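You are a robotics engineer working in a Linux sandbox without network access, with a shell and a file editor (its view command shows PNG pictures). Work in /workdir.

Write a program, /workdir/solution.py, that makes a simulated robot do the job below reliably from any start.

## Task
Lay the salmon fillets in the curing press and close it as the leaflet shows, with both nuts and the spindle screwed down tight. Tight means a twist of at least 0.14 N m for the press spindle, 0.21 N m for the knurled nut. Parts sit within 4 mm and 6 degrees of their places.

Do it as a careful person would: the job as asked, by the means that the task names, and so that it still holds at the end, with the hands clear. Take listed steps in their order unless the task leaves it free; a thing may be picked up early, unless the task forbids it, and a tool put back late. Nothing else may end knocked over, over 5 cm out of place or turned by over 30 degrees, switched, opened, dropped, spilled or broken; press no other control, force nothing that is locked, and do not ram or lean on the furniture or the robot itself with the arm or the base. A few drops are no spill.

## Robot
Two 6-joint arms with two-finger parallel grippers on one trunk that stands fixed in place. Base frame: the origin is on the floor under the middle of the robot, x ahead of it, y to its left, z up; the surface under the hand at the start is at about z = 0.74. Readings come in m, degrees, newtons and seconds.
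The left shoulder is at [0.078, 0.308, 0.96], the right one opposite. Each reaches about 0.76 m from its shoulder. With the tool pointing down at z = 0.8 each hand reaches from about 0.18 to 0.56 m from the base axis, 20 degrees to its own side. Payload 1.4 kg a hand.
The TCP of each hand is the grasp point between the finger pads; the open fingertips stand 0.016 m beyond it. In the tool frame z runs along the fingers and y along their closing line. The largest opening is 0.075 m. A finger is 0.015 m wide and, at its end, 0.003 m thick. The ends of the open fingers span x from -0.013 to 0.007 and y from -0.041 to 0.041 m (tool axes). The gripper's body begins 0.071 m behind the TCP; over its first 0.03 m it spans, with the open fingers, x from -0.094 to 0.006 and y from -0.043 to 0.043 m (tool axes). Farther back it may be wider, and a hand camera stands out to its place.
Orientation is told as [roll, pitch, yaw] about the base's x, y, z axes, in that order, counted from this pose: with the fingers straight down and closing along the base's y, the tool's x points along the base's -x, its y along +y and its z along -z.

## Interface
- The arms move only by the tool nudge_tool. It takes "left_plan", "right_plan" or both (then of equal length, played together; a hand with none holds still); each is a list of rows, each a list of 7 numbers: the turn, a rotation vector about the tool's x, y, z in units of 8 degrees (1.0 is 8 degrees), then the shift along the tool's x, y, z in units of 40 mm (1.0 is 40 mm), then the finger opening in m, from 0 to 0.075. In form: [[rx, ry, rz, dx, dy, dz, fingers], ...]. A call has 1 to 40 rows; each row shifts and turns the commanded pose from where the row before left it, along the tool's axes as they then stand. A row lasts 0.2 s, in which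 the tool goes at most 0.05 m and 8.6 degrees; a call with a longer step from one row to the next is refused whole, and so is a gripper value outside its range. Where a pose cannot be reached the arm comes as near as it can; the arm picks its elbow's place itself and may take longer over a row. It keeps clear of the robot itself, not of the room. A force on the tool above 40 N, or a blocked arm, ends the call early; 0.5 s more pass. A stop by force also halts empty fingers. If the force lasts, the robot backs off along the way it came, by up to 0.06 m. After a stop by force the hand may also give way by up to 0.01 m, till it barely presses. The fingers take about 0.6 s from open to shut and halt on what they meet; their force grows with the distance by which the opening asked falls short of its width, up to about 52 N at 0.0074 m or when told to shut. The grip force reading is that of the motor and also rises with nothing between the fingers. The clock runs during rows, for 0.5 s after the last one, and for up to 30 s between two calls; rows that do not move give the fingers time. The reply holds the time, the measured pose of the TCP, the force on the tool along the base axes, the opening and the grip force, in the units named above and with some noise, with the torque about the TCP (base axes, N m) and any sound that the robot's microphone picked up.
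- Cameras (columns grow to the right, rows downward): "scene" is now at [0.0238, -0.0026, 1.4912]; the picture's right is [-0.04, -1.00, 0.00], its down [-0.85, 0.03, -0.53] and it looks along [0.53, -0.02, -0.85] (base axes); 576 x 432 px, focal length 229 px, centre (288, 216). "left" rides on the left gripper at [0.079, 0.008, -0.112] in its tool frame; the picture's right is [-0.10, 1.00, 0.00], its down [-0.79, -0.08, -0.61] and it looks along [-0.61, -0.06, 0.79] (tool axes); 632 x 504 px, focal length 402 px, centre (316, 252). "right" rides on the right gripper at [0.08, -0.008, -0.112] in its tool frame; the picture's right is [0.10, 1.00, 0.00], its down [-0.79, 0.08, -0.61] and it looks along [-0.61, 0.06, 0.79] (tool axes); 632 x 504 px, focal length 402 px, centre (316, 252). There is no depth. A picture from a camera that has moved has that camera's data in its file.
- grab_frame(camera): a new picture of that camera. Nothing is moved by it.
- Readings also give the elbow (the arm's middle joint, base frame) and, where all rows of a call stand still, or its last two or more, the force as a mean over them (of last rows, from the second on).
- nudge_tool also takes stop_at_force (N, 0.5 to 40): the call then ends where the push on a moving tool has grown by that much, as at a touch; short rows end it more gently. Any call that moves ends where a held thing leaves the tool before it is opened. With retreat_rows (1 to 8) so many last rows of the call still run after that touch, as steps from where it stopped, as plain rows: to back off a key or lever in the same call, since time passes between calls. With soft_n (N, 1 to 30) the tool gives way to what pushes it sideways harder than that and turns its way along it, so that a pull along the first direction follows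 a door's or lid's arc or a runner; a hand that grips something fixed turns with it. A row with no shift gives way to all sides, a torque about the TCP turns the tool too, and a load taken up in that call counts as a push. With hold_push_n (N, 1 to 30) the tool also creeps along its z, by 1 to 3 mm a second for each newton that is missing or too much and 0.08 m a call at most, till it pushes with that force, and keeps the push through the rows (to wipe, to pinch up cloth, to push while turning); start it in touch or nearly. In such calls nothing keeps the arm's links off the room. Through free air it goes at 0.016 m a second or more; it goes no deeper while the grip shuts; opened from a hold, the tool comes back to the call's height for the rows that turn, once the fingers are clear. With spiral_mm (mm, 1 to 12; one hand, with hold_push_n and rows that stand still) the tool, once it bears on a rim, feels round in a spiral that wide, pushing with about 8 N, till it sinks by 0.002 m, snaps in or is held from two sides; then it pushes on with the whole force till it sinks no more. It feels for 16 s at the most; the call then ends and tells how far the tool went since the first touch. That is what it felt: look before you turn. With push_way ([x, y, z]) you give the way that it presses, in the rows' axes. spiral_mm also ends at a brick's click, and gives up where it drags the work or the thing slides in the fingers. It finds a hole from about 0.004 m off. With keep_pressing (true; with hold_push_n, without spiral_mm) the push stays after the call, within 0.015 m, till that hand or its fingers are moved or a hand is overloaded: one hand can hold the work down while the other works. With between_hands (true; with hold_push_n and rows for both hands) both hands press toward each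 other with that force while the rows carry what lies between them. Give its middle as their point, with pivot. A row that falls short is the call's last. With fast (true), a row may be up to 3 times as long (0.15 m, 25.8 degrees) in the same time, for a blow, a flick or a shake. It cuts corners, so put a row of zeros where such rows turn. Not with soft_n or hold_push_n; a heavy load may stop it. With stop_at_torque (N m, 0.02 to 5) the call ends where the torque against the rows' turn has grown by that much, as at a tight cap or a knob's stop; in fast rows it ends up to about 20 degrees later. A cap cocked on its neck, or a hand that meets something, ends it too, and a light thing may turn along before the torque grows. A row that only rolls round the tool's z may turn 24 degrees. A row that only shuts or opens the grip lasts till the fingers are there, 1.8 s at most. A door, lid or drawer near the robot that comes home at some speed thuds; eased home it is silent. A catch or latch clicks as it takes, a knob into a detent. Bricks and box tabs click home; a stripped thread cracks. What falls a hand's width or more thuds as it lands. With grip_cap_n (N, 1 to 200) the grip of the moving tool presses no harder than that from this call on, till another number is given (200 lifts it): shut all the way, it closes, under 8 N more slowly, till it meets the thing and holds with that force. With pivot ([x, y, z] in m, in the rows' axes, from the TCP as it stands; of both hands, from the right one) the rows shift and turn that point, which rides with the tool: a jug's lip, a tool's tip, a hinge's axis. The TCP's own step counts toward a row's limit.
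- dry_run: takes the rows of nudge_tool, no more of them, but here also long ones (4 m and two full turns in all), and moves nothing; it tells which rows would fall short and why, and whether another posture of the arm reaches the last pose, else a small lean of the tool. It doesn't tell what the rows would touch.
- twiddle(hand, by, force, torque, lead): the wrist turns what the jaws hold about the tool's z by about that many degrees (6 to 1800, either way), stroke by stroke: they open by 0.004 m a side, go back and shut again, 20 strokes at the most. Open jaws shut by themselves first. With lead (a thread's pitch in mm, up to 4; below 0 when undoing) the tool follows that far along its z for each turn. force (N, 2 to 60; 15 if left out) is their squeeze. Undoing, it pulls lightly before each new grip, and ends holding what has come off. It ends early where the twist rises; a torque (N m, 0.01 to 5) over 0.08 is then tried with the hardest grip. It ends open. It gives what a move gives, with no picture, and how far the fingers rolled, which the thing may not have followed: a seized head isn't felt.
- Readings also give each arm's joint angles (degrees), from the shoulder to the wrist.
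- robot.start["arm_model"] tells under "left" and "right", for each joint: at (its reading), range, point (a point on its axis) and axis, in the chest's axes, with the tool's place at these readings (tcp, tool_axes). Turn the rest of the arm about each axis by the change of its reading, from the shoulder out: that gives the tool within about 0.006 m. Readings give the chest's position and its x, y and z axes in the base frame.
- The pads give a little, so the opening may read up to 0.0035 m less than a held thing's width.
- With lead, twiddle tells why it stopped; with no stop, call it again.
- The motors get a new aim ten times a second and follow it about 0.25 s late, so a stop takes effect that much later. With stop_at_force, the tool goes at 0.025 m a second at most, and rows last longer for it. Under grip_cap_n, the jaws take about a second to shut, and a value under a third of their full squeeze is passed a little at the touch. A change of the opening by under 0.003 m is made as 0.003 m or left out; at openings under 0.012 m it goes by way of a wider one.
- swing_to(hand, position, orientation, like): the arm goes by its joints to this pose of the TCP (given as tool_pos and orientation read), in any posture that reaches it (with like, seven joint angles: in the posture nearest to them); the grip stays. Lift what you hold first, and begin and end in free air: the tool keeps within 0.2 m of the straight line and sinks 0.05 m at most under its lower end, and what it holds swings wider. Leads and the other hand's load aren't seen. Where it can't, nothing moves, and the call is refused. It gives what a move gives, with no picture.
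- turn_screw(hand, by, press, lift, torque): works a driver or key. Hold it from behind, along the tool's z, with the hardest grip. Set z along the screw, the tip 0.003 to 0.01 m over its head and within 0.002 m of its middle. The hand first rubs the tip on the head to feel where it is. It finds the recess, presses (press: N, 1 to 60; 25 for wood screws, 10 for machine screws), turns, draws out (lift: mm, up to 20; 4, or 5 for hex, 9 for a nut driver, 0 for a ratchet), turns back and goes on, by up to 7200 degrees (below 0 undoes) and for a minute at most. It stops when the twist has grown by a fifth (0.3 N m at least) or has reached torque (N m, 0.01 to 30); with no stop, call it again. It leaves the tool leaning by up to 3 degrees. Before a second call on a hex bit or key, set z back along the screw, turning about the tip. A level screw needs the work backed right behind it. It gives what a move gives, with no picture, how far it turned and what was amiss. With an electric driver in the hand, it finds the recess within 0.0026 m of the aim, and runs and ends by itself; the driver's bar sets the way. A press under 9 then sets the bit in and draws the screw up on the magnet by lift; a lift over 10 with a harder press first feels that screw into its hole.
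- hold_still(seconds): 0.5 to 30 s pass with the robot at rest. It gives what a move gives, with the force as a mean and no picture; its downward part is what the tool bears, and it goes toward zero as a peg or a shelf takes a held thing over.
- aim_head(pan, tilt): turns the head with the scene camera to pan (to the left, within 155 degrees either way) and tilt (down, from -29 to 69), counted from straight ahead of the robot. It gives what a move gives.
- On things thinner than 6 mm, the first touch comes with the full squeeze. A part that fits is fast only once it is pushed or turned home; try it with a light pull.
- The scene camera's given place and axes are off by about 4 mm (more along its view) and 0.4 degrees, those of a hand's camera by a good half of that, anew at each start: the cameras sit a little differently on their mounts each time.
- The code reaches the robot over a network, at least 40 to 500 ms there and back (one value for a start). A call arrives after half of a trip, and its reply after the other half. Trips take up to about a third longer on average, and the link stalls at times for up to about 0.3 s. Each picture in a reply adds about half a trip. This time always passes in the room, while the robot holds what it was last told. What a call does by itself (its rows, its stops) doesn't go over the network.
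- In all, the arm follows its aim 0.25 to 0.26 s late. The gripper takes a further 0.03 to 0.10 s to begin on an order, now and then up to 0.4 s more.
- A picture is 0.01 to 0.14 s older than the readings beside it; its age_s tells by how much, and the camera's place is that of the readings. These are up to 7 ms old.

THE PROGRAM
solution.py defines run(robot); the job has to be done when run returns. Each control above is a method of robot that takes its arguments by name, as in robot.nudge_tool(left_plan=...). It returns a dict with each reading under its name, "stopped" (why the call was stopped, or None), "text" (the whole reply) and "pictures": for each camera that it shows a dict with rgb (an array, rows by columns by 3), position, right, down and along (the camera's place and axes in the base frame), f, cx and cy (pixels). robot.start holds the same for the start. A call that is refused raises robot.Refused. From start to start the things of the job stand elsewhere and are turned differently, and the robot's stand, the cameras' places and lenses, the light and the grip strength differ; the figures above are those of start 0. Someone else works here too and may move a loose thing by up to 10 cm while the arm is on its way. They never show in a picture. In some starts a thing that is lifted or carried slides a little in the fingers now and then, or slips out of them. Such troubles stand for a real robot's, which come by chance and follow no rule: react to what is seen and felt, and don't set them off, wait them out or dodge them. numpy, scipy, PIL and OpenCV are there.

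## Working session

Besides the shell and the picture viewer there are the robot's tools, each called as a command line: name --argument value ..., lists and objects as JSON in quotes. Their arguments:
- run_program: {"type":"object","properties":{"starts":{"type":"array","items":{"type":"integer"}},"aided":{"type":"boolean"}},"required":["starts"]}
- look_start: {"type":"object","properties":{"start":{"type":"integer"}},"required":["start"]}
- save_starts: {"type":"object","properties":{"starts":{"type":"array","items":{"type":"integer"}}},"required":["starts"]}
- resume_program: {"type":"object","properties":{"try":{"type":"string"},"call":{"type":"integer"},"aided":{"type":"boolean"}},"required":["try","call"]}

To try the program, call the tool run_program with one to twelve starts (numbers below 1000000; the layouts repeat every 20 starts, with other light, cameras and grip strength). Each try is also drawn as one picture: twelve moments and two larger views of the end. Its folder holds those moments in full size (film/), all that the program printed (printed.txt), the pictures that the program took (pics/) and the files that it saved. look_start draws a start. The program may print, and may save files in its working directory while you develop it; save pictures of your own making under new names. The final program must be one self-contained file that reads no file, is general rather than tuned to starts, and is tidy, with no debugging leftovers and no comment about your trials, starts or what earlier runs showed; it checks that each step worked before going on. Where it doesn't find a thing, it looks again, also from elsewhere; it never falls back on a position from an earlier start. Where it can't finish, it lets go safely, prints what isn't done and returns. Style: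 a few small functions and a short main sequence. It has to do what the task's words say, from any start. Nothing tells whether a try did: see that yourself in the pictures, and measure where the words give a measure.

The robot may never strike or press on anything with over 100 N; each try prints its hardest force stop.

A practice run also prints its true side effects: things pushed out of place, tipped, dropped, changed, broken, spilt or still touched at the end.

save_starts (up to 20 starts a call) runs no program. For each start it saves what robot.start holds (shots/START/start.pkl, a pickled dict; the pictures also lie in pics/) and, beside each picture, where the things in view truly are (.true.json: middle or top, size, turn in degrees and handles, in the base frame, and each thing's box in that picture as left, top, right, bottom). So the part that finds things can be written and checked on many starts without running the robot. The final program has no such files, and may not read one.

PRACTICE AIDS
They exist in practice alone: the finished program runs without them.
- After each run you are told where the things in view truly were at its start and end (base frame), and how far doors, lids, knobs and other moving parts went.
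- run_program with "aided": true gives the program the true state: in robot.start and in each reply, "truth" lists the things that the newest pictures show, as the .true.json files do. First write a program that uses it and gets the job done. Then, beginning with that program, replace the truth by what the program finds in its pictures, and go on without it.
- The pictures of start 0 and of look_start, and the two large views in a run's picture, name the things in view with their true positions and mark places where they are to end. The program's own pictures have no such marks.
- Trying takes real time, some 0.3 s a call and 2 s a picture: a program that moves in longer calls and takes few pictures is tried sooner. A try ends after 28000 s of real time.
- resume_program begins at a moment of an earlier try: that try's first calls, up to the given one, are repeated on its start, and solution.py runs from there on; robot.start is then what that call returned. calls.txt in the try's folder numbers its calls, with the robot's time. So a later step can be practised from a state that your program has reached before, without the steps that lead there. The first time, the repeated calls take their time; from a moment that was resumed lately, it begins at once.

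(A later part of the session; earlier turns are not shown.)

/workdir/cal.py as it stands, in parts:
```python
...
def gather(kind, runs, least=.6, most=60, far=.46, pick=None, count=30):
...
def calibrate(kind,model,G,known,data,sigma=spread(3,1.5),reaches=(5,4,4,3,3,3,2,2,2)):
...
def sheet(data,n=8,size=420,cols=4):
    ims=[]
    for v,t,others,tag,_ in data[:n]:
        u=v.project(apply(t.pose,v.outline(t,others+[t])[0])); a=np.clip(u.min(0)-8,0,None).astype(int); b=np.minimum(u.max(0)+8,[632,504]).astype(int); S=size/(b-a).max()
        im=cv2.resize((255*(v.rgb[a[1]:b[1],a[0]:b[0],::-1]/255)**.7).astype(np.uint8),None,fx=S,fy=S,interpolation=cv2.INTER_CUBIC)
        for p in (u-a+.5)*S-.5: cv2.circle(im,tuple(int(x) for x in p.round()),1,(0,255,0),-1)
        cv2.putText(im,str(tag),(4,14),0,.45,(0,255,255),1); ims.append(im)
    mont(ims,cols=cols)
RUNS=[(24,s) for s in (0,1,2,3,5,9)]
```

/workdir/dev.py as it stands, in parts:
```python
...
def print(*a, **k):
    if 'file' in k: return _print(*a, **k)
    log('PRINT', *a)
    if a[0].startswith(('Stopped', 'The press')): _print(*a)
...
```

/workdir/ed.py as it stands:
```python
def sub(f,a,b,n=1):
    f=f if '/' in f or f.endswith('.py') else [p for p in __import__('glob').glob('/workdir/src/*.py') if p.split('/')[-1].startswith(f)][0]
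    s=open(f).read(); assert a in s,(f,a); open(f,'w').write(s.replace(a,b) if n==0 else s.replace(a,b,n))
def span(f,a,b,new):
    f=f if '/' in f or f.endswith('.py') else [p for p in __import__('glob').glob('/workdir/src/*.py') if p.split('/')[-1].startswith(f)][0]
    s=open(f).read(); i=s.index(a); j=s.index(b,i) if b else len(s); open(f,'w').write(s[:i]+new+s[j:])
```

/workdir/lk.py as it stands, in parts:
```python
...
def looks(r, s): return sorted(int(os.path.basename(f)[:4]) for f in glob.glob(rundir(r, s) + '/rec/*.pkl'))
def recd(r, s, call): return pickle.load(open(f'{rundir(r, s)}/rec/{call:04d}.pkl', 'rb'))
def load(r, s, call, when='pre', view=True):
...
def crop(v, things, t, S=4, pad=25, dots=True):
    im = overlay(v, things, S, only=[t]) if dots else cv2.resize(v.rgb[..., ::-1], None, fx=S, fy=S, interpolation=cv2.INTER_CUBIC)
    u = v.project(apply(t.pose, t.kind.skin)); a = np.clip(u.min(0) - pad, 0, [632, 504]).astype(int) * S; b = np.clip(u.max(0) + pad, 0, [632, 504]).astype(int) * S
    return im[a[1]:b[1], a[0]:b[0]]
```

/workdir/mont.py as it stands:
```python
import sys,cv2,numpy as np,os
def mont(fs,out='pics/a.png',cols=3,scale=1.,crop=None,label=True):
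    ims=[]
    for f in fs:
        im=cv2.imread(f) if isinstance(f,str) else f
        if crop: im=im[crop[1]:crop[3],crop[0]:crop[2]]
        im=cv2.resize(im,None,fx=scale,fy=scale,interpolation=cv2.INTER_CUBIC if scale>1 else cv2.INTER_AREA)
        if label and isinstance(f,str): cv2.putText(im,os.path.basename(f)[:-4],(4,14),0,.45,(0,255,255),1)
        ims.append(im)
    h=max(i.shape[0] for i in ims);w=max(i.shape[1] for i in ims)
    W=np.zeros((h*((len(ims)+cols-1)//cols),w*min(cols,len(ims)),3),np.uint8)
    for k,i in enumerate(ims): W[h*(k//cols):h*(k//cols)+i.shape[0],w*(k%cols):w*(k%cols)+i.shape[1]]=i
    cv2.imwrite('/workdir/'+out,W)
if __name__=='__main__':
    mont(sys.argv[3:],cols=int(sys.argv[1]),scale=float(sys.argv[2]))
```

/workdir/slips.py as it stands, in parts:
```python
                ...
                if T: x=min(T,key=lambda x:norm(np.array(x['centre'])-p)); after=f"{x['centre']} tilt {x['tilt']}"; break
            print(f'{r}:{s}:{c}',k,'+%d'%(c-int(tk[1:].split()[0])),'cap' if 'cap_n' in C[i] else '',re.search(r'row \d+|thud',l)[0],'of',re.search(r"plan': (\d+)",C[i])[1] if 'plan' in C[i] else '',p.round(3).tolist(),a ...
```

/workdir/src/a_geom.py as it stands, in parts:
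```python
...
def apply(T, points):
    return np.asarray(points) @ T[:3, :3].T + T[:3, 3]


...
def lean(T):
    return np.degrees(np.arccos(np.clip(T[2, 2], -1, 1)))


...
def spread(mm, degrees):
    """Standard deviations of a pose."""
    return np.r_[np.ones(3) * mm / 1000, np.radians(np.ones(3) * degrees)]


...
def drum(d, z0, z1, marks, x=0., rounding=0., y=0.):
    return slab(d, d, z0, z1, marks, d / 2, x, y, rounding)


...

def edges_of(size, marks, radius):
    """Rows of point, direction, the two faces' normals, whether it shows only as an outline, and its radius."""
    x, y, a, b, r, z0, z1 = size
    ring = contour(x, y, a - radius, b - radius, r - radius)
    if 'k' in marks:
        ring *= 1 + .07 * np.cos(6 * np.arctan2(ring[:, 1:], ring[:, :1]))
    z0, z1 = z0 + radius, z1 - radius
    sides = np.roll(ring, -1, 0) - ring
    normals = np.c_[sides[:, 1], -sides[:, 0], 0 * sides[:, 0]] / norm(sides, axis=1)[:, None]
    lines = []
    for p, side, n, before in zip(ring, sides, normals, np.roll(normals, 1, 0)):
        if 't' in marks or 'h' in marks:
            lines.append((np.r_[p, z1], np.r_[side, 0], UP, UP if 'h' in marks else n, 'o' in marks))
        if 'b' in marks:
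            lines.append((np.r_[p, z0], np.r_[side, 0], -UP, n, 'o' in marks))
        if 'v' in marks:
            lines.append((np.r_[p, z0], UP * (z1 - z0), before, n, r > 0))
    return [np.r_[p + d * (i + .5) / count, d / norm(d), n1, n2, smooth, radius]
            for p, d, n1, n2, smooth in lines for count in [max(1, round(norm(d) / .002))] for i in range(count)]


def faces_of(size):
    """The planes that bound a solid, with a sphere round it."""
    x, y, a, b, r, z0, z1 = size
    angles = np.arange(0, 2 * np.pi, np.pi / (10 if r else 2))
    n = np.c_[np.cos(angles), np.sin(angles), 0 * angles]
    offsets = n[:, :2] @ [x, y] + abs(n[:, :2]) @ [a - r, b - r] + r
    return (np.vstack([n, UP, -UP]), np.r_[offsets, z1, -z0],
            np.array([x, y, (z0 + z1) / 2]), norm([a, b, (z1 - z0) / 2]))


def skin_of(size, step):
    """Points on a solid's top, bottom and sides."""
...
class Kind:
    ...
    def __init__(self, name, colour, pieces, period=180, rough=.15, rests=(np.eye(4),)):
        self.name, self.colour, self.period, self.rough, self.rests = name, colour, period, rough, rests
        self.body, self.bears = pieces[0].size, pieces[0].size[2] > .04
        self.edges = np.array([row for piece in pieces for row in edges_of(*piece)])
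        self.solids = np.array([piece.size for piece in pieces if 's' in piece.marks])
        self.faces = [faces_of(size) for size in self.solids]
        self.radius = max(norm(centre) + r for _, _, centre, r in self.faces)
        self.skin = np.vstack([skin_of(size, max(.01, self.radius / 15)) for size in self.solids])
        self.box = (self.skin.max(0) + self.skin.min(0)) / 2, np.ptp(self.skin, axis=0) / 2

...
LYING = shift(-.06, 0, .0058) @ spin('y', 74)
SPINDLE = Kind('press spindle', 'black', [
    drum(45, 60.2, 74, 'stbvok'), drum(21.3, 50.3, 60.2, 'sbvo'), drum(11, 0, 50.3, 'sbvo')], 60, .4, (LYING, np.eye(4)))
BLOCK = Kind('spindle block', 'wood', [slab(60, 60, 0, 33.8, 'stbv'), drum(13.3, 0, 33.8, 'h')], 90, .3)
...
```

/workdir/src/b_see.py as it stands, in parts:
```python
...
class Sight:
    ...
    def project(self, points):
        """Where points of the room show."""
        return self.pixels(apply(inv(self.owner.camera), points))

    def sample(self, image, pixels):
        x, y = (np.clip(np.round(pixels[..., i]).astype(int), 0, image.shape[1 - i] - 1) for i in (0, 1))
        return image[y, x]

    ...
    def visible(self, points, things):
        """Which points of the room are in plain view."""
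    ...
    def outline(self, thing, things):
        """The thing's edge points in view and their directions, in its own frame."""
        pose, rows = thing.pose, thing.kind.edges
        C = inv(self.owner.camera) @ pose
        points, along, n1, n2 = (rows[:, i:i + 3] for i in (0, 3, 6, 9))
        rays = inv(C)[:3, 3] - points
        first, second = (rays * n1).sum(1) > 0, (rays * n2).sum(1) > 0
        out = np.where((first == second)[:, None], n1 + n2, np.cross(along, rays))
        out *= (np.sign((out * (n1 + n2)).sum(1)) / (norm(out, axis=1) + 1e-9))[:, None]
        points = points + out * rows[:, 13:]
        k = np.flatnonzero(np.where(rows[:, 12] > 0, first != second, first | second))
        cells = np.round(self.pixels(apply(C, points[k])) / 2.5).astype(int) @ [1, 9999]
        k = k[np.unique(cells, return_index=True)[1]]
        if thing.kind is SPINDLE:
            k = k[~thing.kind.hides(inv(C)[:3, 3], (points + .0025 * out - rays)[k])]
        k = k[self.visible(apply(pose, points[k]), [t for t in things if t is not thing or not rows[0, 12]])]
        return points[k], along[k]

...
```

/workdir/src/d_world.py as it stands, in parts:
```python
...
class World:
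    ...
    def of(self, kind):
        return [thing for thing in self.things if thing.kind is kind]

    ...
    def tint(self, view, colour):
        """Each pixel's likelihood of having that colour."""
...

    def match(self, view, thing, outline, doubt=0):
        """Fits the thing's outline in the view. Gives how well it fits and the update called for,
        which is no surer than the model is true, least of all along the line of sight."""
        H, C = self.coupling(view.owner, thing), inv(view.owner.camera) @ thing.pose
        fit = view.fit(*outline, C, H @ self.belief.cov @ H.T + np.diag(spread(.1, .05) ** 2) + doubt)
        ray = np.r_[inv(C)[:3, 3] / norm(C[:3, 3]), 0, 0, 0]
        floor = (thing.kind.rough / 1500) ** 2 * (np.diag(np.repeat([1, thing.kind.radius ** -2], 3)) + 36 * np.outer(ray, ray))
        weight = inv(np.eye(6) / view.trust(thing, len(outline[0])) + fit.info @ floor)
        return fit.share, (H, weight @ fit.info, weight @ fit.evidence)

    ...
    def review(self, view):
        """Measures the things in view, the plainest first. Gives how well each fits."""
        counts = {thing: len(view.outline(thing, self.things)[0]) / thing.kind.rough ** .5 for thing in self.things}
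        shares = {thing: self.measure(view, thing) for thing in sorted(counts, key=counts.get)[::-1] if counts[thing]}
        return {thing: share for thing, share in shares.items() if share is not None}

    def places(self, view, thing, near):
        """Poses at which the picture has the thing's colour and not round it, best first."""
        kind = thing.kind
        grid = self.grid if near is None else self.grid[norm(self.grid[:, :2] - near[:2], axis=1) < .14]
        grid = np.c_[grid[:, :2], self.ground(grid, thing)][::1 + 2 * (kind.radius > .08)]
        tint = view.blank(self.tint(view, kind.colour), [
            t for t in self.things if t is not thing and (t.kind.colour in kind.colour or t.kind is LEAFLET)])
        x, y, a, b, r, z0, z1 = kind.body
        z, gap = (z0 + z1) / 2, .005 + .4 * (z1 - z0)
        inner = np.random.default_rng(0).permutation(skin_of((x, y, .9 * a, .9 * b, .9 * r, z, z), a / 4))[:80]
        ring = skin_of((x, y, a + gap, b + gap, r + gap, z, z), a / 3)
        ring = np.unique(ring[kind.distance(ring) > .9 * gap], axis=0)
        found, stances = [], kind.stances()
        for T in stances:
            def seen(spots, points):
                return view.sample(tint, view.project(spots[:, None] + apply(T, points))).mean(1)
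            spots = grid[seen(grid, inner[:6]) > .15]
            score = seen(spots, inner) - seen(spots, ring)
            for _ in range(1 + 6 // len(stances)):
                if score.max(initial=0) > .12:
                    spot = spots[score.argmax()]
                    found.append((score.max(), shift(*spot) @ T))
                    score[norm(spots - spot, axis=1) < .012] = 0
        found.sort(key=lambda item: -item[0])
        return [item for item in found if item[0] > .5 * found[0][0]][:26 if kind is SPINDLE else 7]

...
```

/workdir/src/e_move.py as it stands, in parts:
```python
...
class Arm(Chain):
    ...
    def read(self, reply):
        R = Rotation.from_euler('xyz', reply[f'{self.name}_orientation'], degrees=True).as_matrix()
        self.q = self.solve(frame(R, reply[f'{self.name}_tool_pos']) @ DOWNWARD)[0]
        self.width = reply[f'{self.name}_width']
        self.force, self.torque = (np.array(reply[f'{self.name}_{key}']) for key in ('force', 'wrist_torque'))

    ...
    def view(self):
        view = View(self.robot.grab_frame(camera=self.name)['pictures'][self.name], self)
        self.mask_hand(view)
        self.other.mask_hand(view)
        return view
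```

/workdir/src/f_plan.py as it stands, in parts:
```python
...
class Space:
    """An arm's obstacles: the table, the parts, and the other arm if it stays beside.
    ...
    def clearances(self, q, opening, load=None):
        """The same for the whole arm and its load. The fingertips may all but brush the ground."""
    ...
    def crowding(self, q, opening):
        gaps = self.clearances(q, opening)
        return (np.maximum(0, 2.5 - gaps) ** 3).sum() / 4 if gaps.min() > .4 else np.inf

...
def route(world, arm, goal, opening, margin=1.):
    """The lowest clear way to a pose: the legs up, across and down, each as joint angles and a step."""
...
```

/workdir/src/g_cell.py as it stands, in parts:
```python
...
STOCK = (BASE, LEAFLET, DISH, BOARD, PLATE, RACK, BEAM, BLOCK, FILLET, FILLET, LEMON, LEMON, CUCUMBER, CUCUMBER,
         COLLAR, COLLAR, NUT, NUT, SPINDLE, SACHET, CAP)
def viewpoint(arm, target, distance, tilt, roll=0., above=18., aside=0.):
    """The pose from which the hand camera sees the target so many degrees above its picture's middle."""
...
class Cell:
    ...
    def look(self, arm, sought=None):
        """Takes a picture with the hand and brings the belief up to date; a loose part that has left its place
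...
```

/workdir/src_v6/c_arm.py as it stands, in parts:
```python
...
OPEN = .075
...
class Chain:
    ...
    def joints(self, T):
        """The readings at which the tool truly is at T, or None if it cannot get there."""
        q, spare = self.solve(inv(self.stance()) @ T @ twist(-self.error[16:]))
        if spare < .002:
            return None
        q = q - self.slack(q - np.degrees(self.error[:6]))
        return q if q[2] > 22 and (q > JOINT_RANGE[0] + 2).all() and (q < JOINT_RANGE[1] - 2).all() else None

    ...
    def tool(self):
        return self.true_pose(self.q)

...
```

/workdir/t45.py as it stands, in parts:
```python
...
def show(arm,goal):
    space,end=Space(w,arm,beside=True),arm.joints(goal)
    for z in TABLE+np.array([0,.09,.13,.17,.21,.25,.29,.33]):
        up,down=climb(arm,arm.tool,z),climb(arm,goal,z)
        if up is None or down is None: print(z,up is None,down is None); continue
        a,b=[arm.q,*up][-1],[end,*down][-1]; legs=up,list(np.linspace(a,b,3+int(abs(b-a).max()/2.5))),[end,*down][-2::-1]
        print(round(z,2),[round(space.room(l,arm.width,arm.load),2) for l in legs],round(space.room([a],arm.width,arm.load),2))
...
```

```bash
cd /workdir && cat > t52.py <<'E'
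from lk import *
from mont import mont
import sys
ims=[]
for a in sys.argv[1:]:
    r,s,c=map(int,a.split(':')); cell,arm,v,R=load(r,s,c,'pre'); sh=cell.world.review(v); t=cell.world.of(SPINDLE)[0]
    v.rgb=(255*(v.rgb/255.)**.55).astype(np.uint8)
    im=crop(v,cell.world.things,t,S=4,pad=12); k=330/max(im.shape[:2]); im=cv2.resize(im,None,fx=k,fy=k,interpolation=cv2.INTER_AREA)
    cv2.putText(im,f'{a} {sh.get(t,0):.2f}',(4,16),0,.5,(0,255,255),1); ims.append(im)
mont(ims,cols=3)
E
python3 t52.py 26:6:1047 26:6:1051 26:13:1117 26:10:1028 26:10:1043 26:15:880
```

```text
Traceback (most recent call last):
  File "/workdir/t52.py", line 6, in <module>
    r,s,c=map(int,a.split(':')); cell,arm,v,R=load(r,s,c,'pre'); sh=cell.world.review(v); t=cell.world.of(SPINDLE)[0]
                                              ~~~~^^^^^^^^^^^^^
  File "/workdir/lk.py", line 16, in load
    R = recd(r, s, call); st = R[when]; cell = _CELL; w = cell.world
  File "/workdir/lk.py", line 14, in recd
    def recd(r, s, call): return pickle.load(open(f'{rundir(r, s)}/rec/{call:04d}.pkl', 'rb'))
                                             ~~~~^^^^^^^^^^^^^^^^^^^^^^^^^^^^^^^^^^^^^^^^^^^^
FileNotFoundError: [Errno 2] No such file or directory: '/workdir/runs/026_start15/rec/0880.pkl'
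```

```bash
cd /workdir && python3 t52.py 26:6:1047 26:6:1051 26:13:1117 26:10:1028 26:10:1043 26:6:1055
```

```text
(no output)
```

View /workdir/pics/a.png

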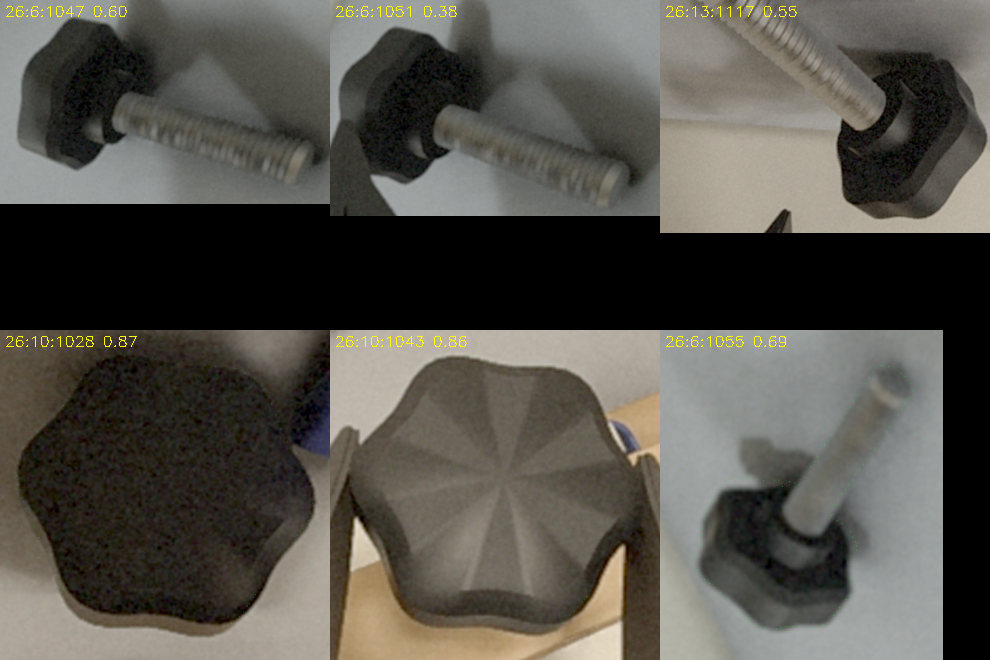

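```bash
cd /workdir && cat cal.py | head -50; grep -a -c "NO VIEW" runs/026_start*/log.txt | paste -sd' ' | sed 's/runs.026_start//g; s/.log.txt//g'; cat > t53.py <<'E'
from lk import *
cell,arm,_,R=load(26,10,1037,'post',False); w=cell.world; t=arm.load; o=arm.other
print('holder',arm.name,arm.q.round(0),'other',o.q.round(0),o.tool[:3,3].round(2),o.width)
space=Space(w,o,beside=True); target=apply(t.pose,t.kind.box[0]); n=0
for distance, tilt, roll, aside in itertools.product((.2, .26, .33, .4), (0, 25, 45), (0, -60, 60), (0, -35, 35)):
    T = viewpoint(o, target, distance + t.kind.radius / 2, tilt, roll, 13, aside); q=o.joints(T)
    if q is not None and q[2]<145 and space.crowding(q,OPEN)<.7:
        n+=1
        try: route(w,o,T,OPEN); r='ok'
        except Trouble as e: r=str(e)
        if n<5: print(distance,tilt,roll,aside,r)
print(n,'start clear',space.clearances(o.q,o.width).round(1))
E
python3 t53.py
```

```text
"""shape calibration on recorded looks"""
from lk import *
def gather(kind, runs, least=.6, most=60, far=.46, pick=None, count=30):
    out=[]
    for r,s in runs:
        for call in looks(r,s):
            R=recd(r,s,call)
            for i,sh in R['shares'].items():
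                if STOCK[i] is kind and sh>least and (pick is None or pick(R,i)): out.append((r,s,call,i))
    np.random.default_rng(0).shuffle(out); res=[]
    for r,s,call,i in out:
        cell,arm,v,R=load(r,s,call,'post'); t=cell.stock[i]
        if norm(t.pose[:3,3]-arm.camera[:3,3])>far or len(v.outline(t,cell.world.things)[0])<count: continue
        o=type('O',(),{})(); o.camera=arm.camera.copy(); v.owner=o; v.grain=None
        res.append((v,Thing(kind,t.pose.copy()),[Thing(x.kind,x.pose.copy()) for x in cell.world.things if x is not t],(r,s,call),t.pose.copy()))
        if len(res)>=most: break
    return res
def outl(view,thing,others,R,k=None):
    pose=thing.pose; C=inv(view.owner.camera)@pose
    points,along,n1,n2=(R[:,i:i+3] for i in (0,3,6,9)); rays=inv(C)[:3,3]-points
    first,second=(rays*n1).sum(1)>0,(rays*n2).sum(1)>0
    out=np.where((first==second)[:,None],n1+n2,np.cross(along,rays)); out*=(np.sign((out*(n1+n2)).sum(1))/(norm(out,axis=1)+1e-9))[:,None]
    points=points+out*R[:,13:]
    if k is not None: return points[k]
    k=np.flatnonzero(np.where(R[:,12]>0,first!=second,first|second))
    cells=np.round(view.pixels(apply(C,points[k]))/2.5).astype(int)@[1,9999]; k=k[np.unique(cells,return_index=True)[1]]
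    if thing.kind is SPINDLE: k=k[~thing.kind.hides(inv(C)[:3,3],(points+.0025*out-rays)[k])]
    k=k[view.visible(apply(pose,points[k]),others+[thing]*(not R[0,12]))]
    return k,points[k],along[k]
def calibrate(kind,model,G,known,data,sigma=spread(3,1.5),reaches=(5,4,4,3,3,3,2,2,2)):
    G=dict(G); keys=list(G); g0=np.array([G[k] for k in keys],float); ng=len(keys)
    rows=lambda p:np.array([r for piece in p for r in edges_of(*piece)])
    for v,t,others,tag,T0 in data: t.place=T0.copy()
    for it,reach in enumerate(reaches):
        M=model(**G); R=rows(M); dR={}
        kind.solids=np.array([p.size for p in M if 's' in p.marks]); kind.faces=[faces_of(s) for s in kind.solids]; kind.edges=R
        ids=np.concatenate([[j]*len(edges_of(*p)) for j,p in enumerate(M)])
        for j,key in enumerate(keys):
            for e in (.003,-.003):
                r2=rows(model(**{**G,key:G[key]+e}))
                if r2.shape==R.shape: dR[j]=(r2,e); break
        H=np.diag([1/known.get(k,3)**2 if it>0 else 1e6 for k in keys]); b=-H@(np.array([G[k] for k in keys])-g0); keep=[]; res=[]; sh=[]
        for v,t,others,tag,T0 in data:
            k,P,D=outl(v,t,others,R)
            if len(k)<8: keep.append(None); continue
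            C=inv(v.owner.camera)@t.pose; u,n,J=v.trace(P,D,C); d,c=v.edges(u,n,reach)
            w=np.minimum(c/.06,1)**2/(1+(d/(.4*reach))**2)**2*min(1,60/len(k))
            S=np.zeros((len(k),ng))
            for j,(r2,e) in dR.items(): S[:,j]=(((outl(v,t,others,r2,k)-P)/e)*J[:,:3]).sum(1)
            pr=np.diag(sigma**-2.); A=J.T@(J*w[:,None])+pr; B=J.T@(S*w[:,None]); g=J.T@(w*d)-pr@untwist(inv(T0)@t.pose)
10:1 11:0 12:0 13:0 14:0 15:0 16:0 17:0 4:0 6:0 7:0 8:0
holder right [ 59.  52.  54.  62. 143. -99.] other [-49.  -6.  98.  76.  92.  -1.] [0.22 0.48 1.03] 0.0442
0 start clear [41.6 12.6]
```

```bash
cd /workdir && tail -n +51 cal.py | cut -c1-220; cat > t54.py <<'E'
from cal import *
import lib
def model(d,z0,z1,r,lob,hd,hz,sd,s0):
    lib.LOBE[0]=lob/22.5
    return [drum(d,z0,z1,'stbvok',rounding=r),drum(hd,hz,z0,'sbvo'),drum(sd,s0,hz,'sbvo')]
E
cat lib.py | head -12
```

```text
            H=H+S.T@(S*w[:,None])-B.T@solve(A,B); b=b+S.T@(w*d)-B.T@solve(A,g); keep.append((A,B,g))
            res.append(np.c_[ids[k],d,c]); sh.append(np.mean(np.minimum(c/.03,1)**2*(abs(d)<1.2)))
        dx=solve(H,b)
        for j,k in enumerate(keys): G[k]+=dx[j]
        for (v,t,*_),x in zip(data,keep):
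            if x: t.place=t.place@twist(solve(x[0],x[2]-x[1]@dx))
    res=np.vstack(res)
    print(kind.name,len(data),{k:round(float(v),1) for k,v in G.items()},'share',round(np.mean(sh),3))
    print('  ',' '.join(f'{j}: n{(res[:,0]==j).sum()} med{np.median(abs(res[(res[:,0]==j)&(res[:,2]>.03),1])):.2f} c{np.mean(res[res[:,0]==j,2]>.03):.2f};' for j in np.unique(res[:,0]).astype(int)))
    return G
def sheet(data,n=8,size=420,cols=4):
    ims=[]
    for v,t,others,tag,_ in data[:n]:
        u=v.project(apply(t.pose,v.outline(t,others+[t])[0])); a=np.clip(u.min(0)-8,0,None).astype(int); b=np.minimum(u.max(0)+8,[632,504]).astype(int); S=size/(b-a).max()
        im=cv2.resize((255*(v.rgb[a[1]:b[1],a[0]:b[0],::-1]/255)**.7).astype(np.uint8),None,fx=S,fy=S,interpolation=cv2.INTER_CUBIC)
        for p in (u-a+.5)*S-.5: cv2.circle(im,tuple(int(x) for x in p.round()),1,(0,255,0),-1)
        cv2.putText(im,str(tag),(4,14),0,.45,(0,255,255),1); ims.append(im)
    mont(ims,cols=cols)
RUNS=[(24,s) for s in (0,1,2,3,5,9)]
import os,sys,pickle,json,glob,time
for f in sorted(glob.glob('/workdir/src/*.py')): exec(compile(open(f).read(),f,'exec'))
np.set_printoptions(precision=3,suppress=True,linewidth=170)
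from mont import mont
import base as B_
def pics(run):
    L=[e for e in pickle.load(open(f'{run}/log.pkl','rb')) if e['kind']=='pic']
    for e in L: e['cam']['rgb']=cv2.imread(f"{run}/{e['file']}")[...,::-1].copy()
    return L
def truth(L):
    out=[]
    for e in L:
```

```bash
cd /workdir && cat > t54.py <<'E'
from cal import *
import cal, lib
src=open('/workdir/src/a_geom.py').read(); src=src[src.index('def edges_of'):src.index('def faces_of')]
src=src.replace("ring *= 1 + .07 * np.cos(6 * np.arctan2(ring[:, 1:], ring[:, :1]))","t = np.radians(np.arange(0, 360, 7.5))[:, None]; l=eval(marks.split('|')[1]); ring = np.c_[np.cos(t), np.sin(t)] * (a - radius + l[0]/1000 * np.cos(6 * t) + l[1]/1000 * np.cos(12 * t))")
exec(src,cal.__dict__)
def model(d,z0,z1,r,l1,l2,hd,hz,sd,s0,sr):
    return [drum(d,z0,z1,f'stbvok|({l1:.5f},{l2:.5f})',rounding=r),drum(hd,hz,z0,'sbvo'),drum(sd,s0,hz,'sbvo',rounding=sr)]
runs=[(26,s) for s in (4,6,7,8,10,13,15)]+RUNS
def pick(R,i):
    T=[x for x in R['truth'] or [] if x['name']=='press spindle']
    return T and T[0]['tilt']<80 and T[0]['centre'][2]>.7 and R['post']['things'][i][2]
data=gather(SPINDLE,runs,.55,110,.36,pick,40)
print([ (round(lean(d[1].pose))) for d in data])
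G=dict(d=45,z0=60.2,z1=74,r=1.5,l1=1.55,l2=0,hd=21.3,hz=50.3,sd=11,s0=0,sr=.6)
G=calibrate(SPINDLE,model,G,dict(z1=.05),data,spread(3,[3,3,15]),(6,5,5,4,4,3,3,3,2,2,2,2))
sheet([d for d in data if lean(d[1].pose)>45][:6]+[d for d in data if lean(d[1].pose)<45][:2],8,260,4)
E
time python3 t54.py
```

```text
[72, 74, 2, 74, 73, 1, 1, 73, 75, 1, 1, 75, 0, 1, 1, 75, 74, 3, 72, 75, 73, 1, 73, 72, 74, 74, 73, 75, 0, 75, 74, 0, 75, 74, 74, 3, 2, 74, 3, 74, 72, 72, 73, 3, 74, 1, 0, 74, 73, 74, 3, 74, 0, 1, 1, 3, 73, 73, 75, 2, 1, 72, 75, 2, 1, 73, 3, 3, 74, 74, 74, 1, 74, 75, 74, 1, 74, 1, 0, 1, 0, 76, 1, 1, 75, 0, 1, 75, 74, 1, 75, 1, 3, 3, 72, 3, 1, 73, 72, 1, 0, 72, 76, 1, 75, 0, 2, 1, 2, 2]
press spindle 110 {'d': 44.9, 'z0': 59.3, 'z1': 74.0, 'r': 2.3, 'l1': 1.4, 'l2': 0.1, 'hd': 22.0, 'hz': 50.1, 'sd': 11.5, 's0': -1.0, 'sr': 1.8} share 0.859
   0: n1885 med0.17 c0.93; 1: n598 med0.20 c0.91; 2: n3029 med0.35 c0.90;
real	0m31.021s
user	0m29.165s
sys	0m1.450s
```

View /workdir/pics/a.png

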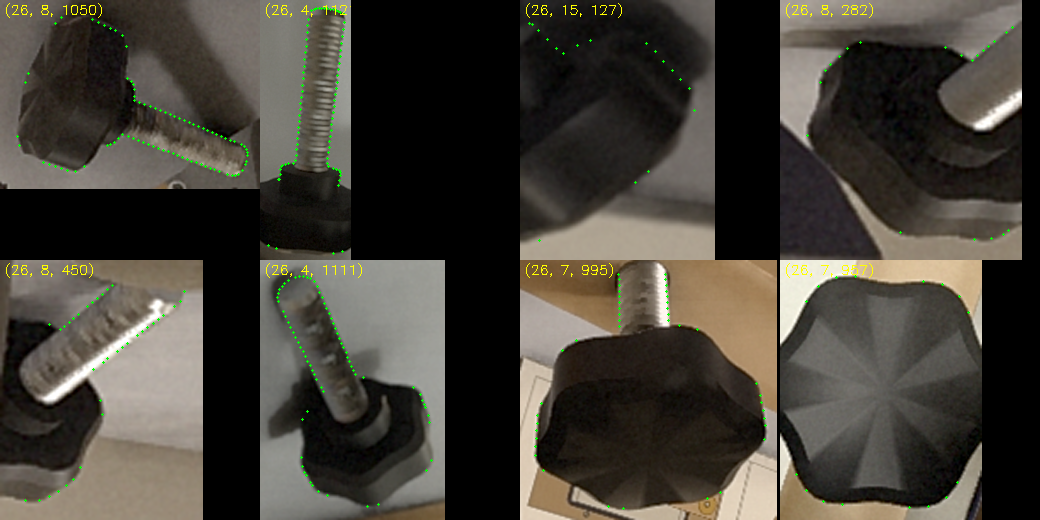

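```bash
cd /workdir && cp -r src src_v7 && python3 - <<'E'
from ed import *
# spindle model
sub('a_',"""        ring *= 1 + .07 * np.cos(6 * np.arctan2(ring[:, 1:], ring[:, :1]))
""","""        angles = np.radians(np.arange(0, 360, 7.5))[:, None]
        ring = np.c_[np.cos(angles), np.sin(angles)] * (a - radius + .0014 * np.cos(6 * angles))
""")
span('a_',"    drum(45, 60.2, 74,","BLOCK =","""    drum(44.9, 59.3, 74, 'stbvok', rounding=2.3), drum(22, 50.1, 59.3, 'sbvo'), drum(11.5, -1, 50.1, 'sbvo', rounding=1.8)],
    60, .4, (LYING, np.eye(4)))
""")
sub('b_',"(points + .0025 * out - rays)","(points + .0042 * out - rays)")
E
cat > t55.py <<'E'
# replay spindle looks: share now vs. then, error vs truth
from lk import *
rows=[]
for r,s in [(26,x) for x in (4,6,7,8,10,13,15)]+[(24,x) for x in (0,1,2,3,5,9)]:
    n=0
    for c in looks(r,s):
        R=recd(r,s,c); i=STOCK.index(SPINDLE)
        if R['sought']!=i or i not in R['shares']: continue
        T=[x for x in R['truth'] or [] if x['name']=='press spindle']
        p,car,_=R['post']['things'][i]
        if car is not None: continue
        true=bool(T) and T[0]['tilt']<80 and norm(apply(p,[0,0,.037])-T[0]['centre'])<.025
        n+=1
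        if n>14 and true: continue
        cell,arm,v,R=load(r,s,c); t=cell.stock[i]; sh=cell.look.__func__.__globals__['World'].review(cell.world,v).get(t,-1)
        rows.append((true,R['shares'][i],sh,f'{r}:{s}:{c}'))
for tr in (True,False):
    X=np.array([x[1:3] for x in rows if x[0]==tr]); print(tr,len(X),np.percentile(X,[0,5,25,50,90,100],axis=0).T.round(2).tolist())
print([(x[3],round(x[2],2)) for x in rows if x[0] and x[2]<.6])
E
time python3 t55.py
```

```text
True 43 [[0.38, 0.41, 0.6, 0.71, 0.91, 1.0], [0.39, 0.53, 0.65, 0.73, 0.95, 1.0]]
False 54 [[0.13, 0.23, 0.45, 0.56, 0.93, 1.0], [-1.0, 0.09, 0.44, 0.52, 0.81, 0.91]]
[('26:6:1051', np.float32(0.39)), ('26:6:1081', np.float32(0.58)), ('26:6:1086', np.float32(0.43)), ('26:6:1092', np.float64(0.6)), ('26:10:1022', np.float32(0.52)), ('26:15:875', np.float32(0.59)), ('26:15:881', np.float32(0.59))]
real	0m26.844s
user	0m47.744s
sys	0m0.240s
```

```bash
cd /workdir && python3 - <<'E'
from ed import *
sub('a_',"""        self.box = (self.skin.max(0)""","""        x, y, a, b, r, z0, z1 = self.body
        self.core = np.random.default_rng(0).permutation(
            skin_of((x, y, .9 * a, .9 * b, .9 * r, (z0 + z1) / 2, (z0 + z1) / 2), a / 4))[:80]
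        self.box = (self.skin.max(0)""")
sub('d_',"""        inner = np.random.default_rng(0).permutation(skin_of((x, y, .9 * a, .9 * b, .9 * r, z, z), a / 4))[:80]
""","")
sub('d_',"inner[:6]","kind.core[:6]"); sub('d_',"seen(spots, inner)","seen(spots, kind.core)")
sub('d_',"""    def match(self""","""    def hue(self, view, thing):
        \"\"\"How much of the thing's colour the picture has where the thing should show.\"\"\"
        points = apply(thing.pose, thing.kind.core)
        points = points[view.visible(points, [other for other in self.things if other is not thing])]
        return view.sample(self.tint(view, thing.kind.colour), view.project(points)).mean() if len(points) > 15 else .3

    def match(self""")
E
cat > t56.py <<'E'
from lk import *
from multiprocessing import Pool
def one(rs):
    r,s=rs; rows=[]
    for c in looks(r,s):
        R=recd(r,s,c); i=R['sought']
        if i is None or i not in R['shares']: continue
        p,car,_=R['post']['things'][i]
        if car is not None: continue
        k=STOCK[i]; cen=apply(p,[0,0,k.solids[:,6].max()/2])
        true=any(x['name']==k.name and norm(cen-x['centre'])<.025 and abs(x['tilt']-lean(p))<30 for x in R['truth'] or [])
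        if true and c%2: continue
        cell,arm,v,R=load(r,s,c,'post'); t=cell.stock[i]
        rows.append((k.name,true,R['shares'][i],cell.world.hue(v,t),f'{r}:{s}:{c}'))
    return rows
rows=sum(Pool(6).map(one,[(26,x) for x in (4,6,7,8,10,11,12,13,14,15,16,17)]+[(24,x) for x in (0,1,2,3,5,9)]),[])
pickle.dump(rows,open('hue.pkl','wb'))
for k in sorted({x[0] for x in rows}):
    for tr in (True,False):
        X=np.array([x[2:4] for x in rows if x[0]==k and x[1]==tr])
        if len(X): print(k[-8:],tr,len(X),*np.percentile(X,[0,3,25,50,90,100],axis=0).T.round(2).tolist())
E
time OMP_NUM_THREADS=1 python3 t56.py
```

```text
collar True 32 [0.75, 0.79, 0.87, 0.92, 0.97, 0.99] [0.61, 0.63, 0.83, 0.87, 0.94, 0.94]
collar False 38 [0.66, 0.77, 0.9, 0.93, 0.98, 0.99] [0.68, 0.72, 0.85, 0.88, 0.93, 0.95]
er slice True 32 [0.47, 0.56, 0.88, 0.93, 0.98, 1.0] [0.3, 0.33, 0.68, 0.71, 0.77, 0.97]
er slice False 63 [0.35, 0.38, 0.84, 0.92, 0.99, 1.0] [0.07, 0.18, 0.54, 0.69, 0.76, 0.81]
ing dish True 13 [0.62, 0.62, 0.74, 0.83, 0.88, 0.89] [0.66, 0.66, 0.7, 0.79, 0.95, 0.96]
ing dish False 42 [0.54, 0.58, 0.72, 0.77, 0.85, 0.87] [0.52, 0.57, 0.82, 0.86, 0.93, 0.95]
ain rack True 27 [0.75, 0.78, 0.85, 0.94, 0.99, 0.99] [0.08, 0.22, 0.37, 0.54, 0.65, 0.83]
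ain rack False 26 [0.78, 0.79, 0.9, 0.94, 0.99, 0.99] [0.21, 0.28, 0.36, 0.46, 0.6, 0.66]
r sachet True 27 [0.63, 0.63, 0.82, 0.87, 0.94, 0.97] [0.0, 0.0, 0.11, 0.21, 0.51, 0.72]
r sachet False 75 [0.2, 0.36, 0.66, 0.79, 0.94, 1.0] [0.0, 0.0, 0.02, 0.12, 0.3, 0.67]
rled nut True 10 [0.94, 0.94, 0.96, 0.96, 0.98, 1.0] [0.49, 0.52, 0.79, 0.82, 0.86, 0.86]
rled nut False 101 [0.29, 0.38, 0.84, 0.98, 1.0, 1.0] [0.39, 0.53, 0.77, 0.83, 0.89, 0.93]
on slice True 51 [0.75, 0.8, 0.86, 0.89, 0.95, 0.97] [0.01, 0.02, 0.04, 0.27, 0.69, 0.83]
on slice False 44 [0.51, 0.51, 0.83, 0.88, 0.96, 1.0] [0.01, 0.01, 0.2, 0.38, 0.68, 0.75]
ess beam True 29 [0.81, 0.86, 0.94, 0.97, 0.99, 1.0] [0.01, 0.25, 0.54, 0.59, 0.77, 0.82]
ess beam False 43 [0.73, 0.75, 0.96, 0.98, 1.0, 1.0] [0.01, 0.31, 0.6, 0.66, 0.81, 0.85]
ss plate True 16 [0.68, 0.7, 0.76, 0.8, 0.86, 0.87] [0.13, 0.17, 0.24, 0.3, 0.39, 0.54]
ss plate False 20 [0.72, 0.73, 0.77, 0.81, 0.86, 0.87] [0.04, 0.04, 0.29, 0.35, 0.48, 0.66]
 spindle True 29 [0.38, 0.45, 0.59, 0.65, 0.87, 1.0] [0.64, 0.75, 0.85, 0.89, 0.93, 0.96]
 spindle False 54 [0.13, 0.18, 0.45, 0.56, 0.93, 1.0] [0.0, 0.04, 0.15, 0.35, 0.88, 0.96]
n fillet True 68 [0.65, 0.74, 0.82, 0.87, 0.94, 1.0] [0.13, 0.28, 0.61, 0.76, 0.9, 0.98]
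n fillet False 92 [0.02, 0.5, 0.79, 0.87, 0.95, 1.0] [0.0, 0.0, 0.47, 0.69, 0.93, 0.96]
rust cap True 12 [0.62, 0.66, 0.82, 0.89, 0.93, 0.95] [0.28, 0.28, 0.52, 0.59, 0.66, 0.85]
rust cap False 26 [0.75, 0.77, 0.84, 0.92, 0.95, 1.0] [0.17, 0.23, 0.38, 0.5, 0.64, 0.8]
real	1m32.194s
user	2m54.240s
sys	0m1.981s
```

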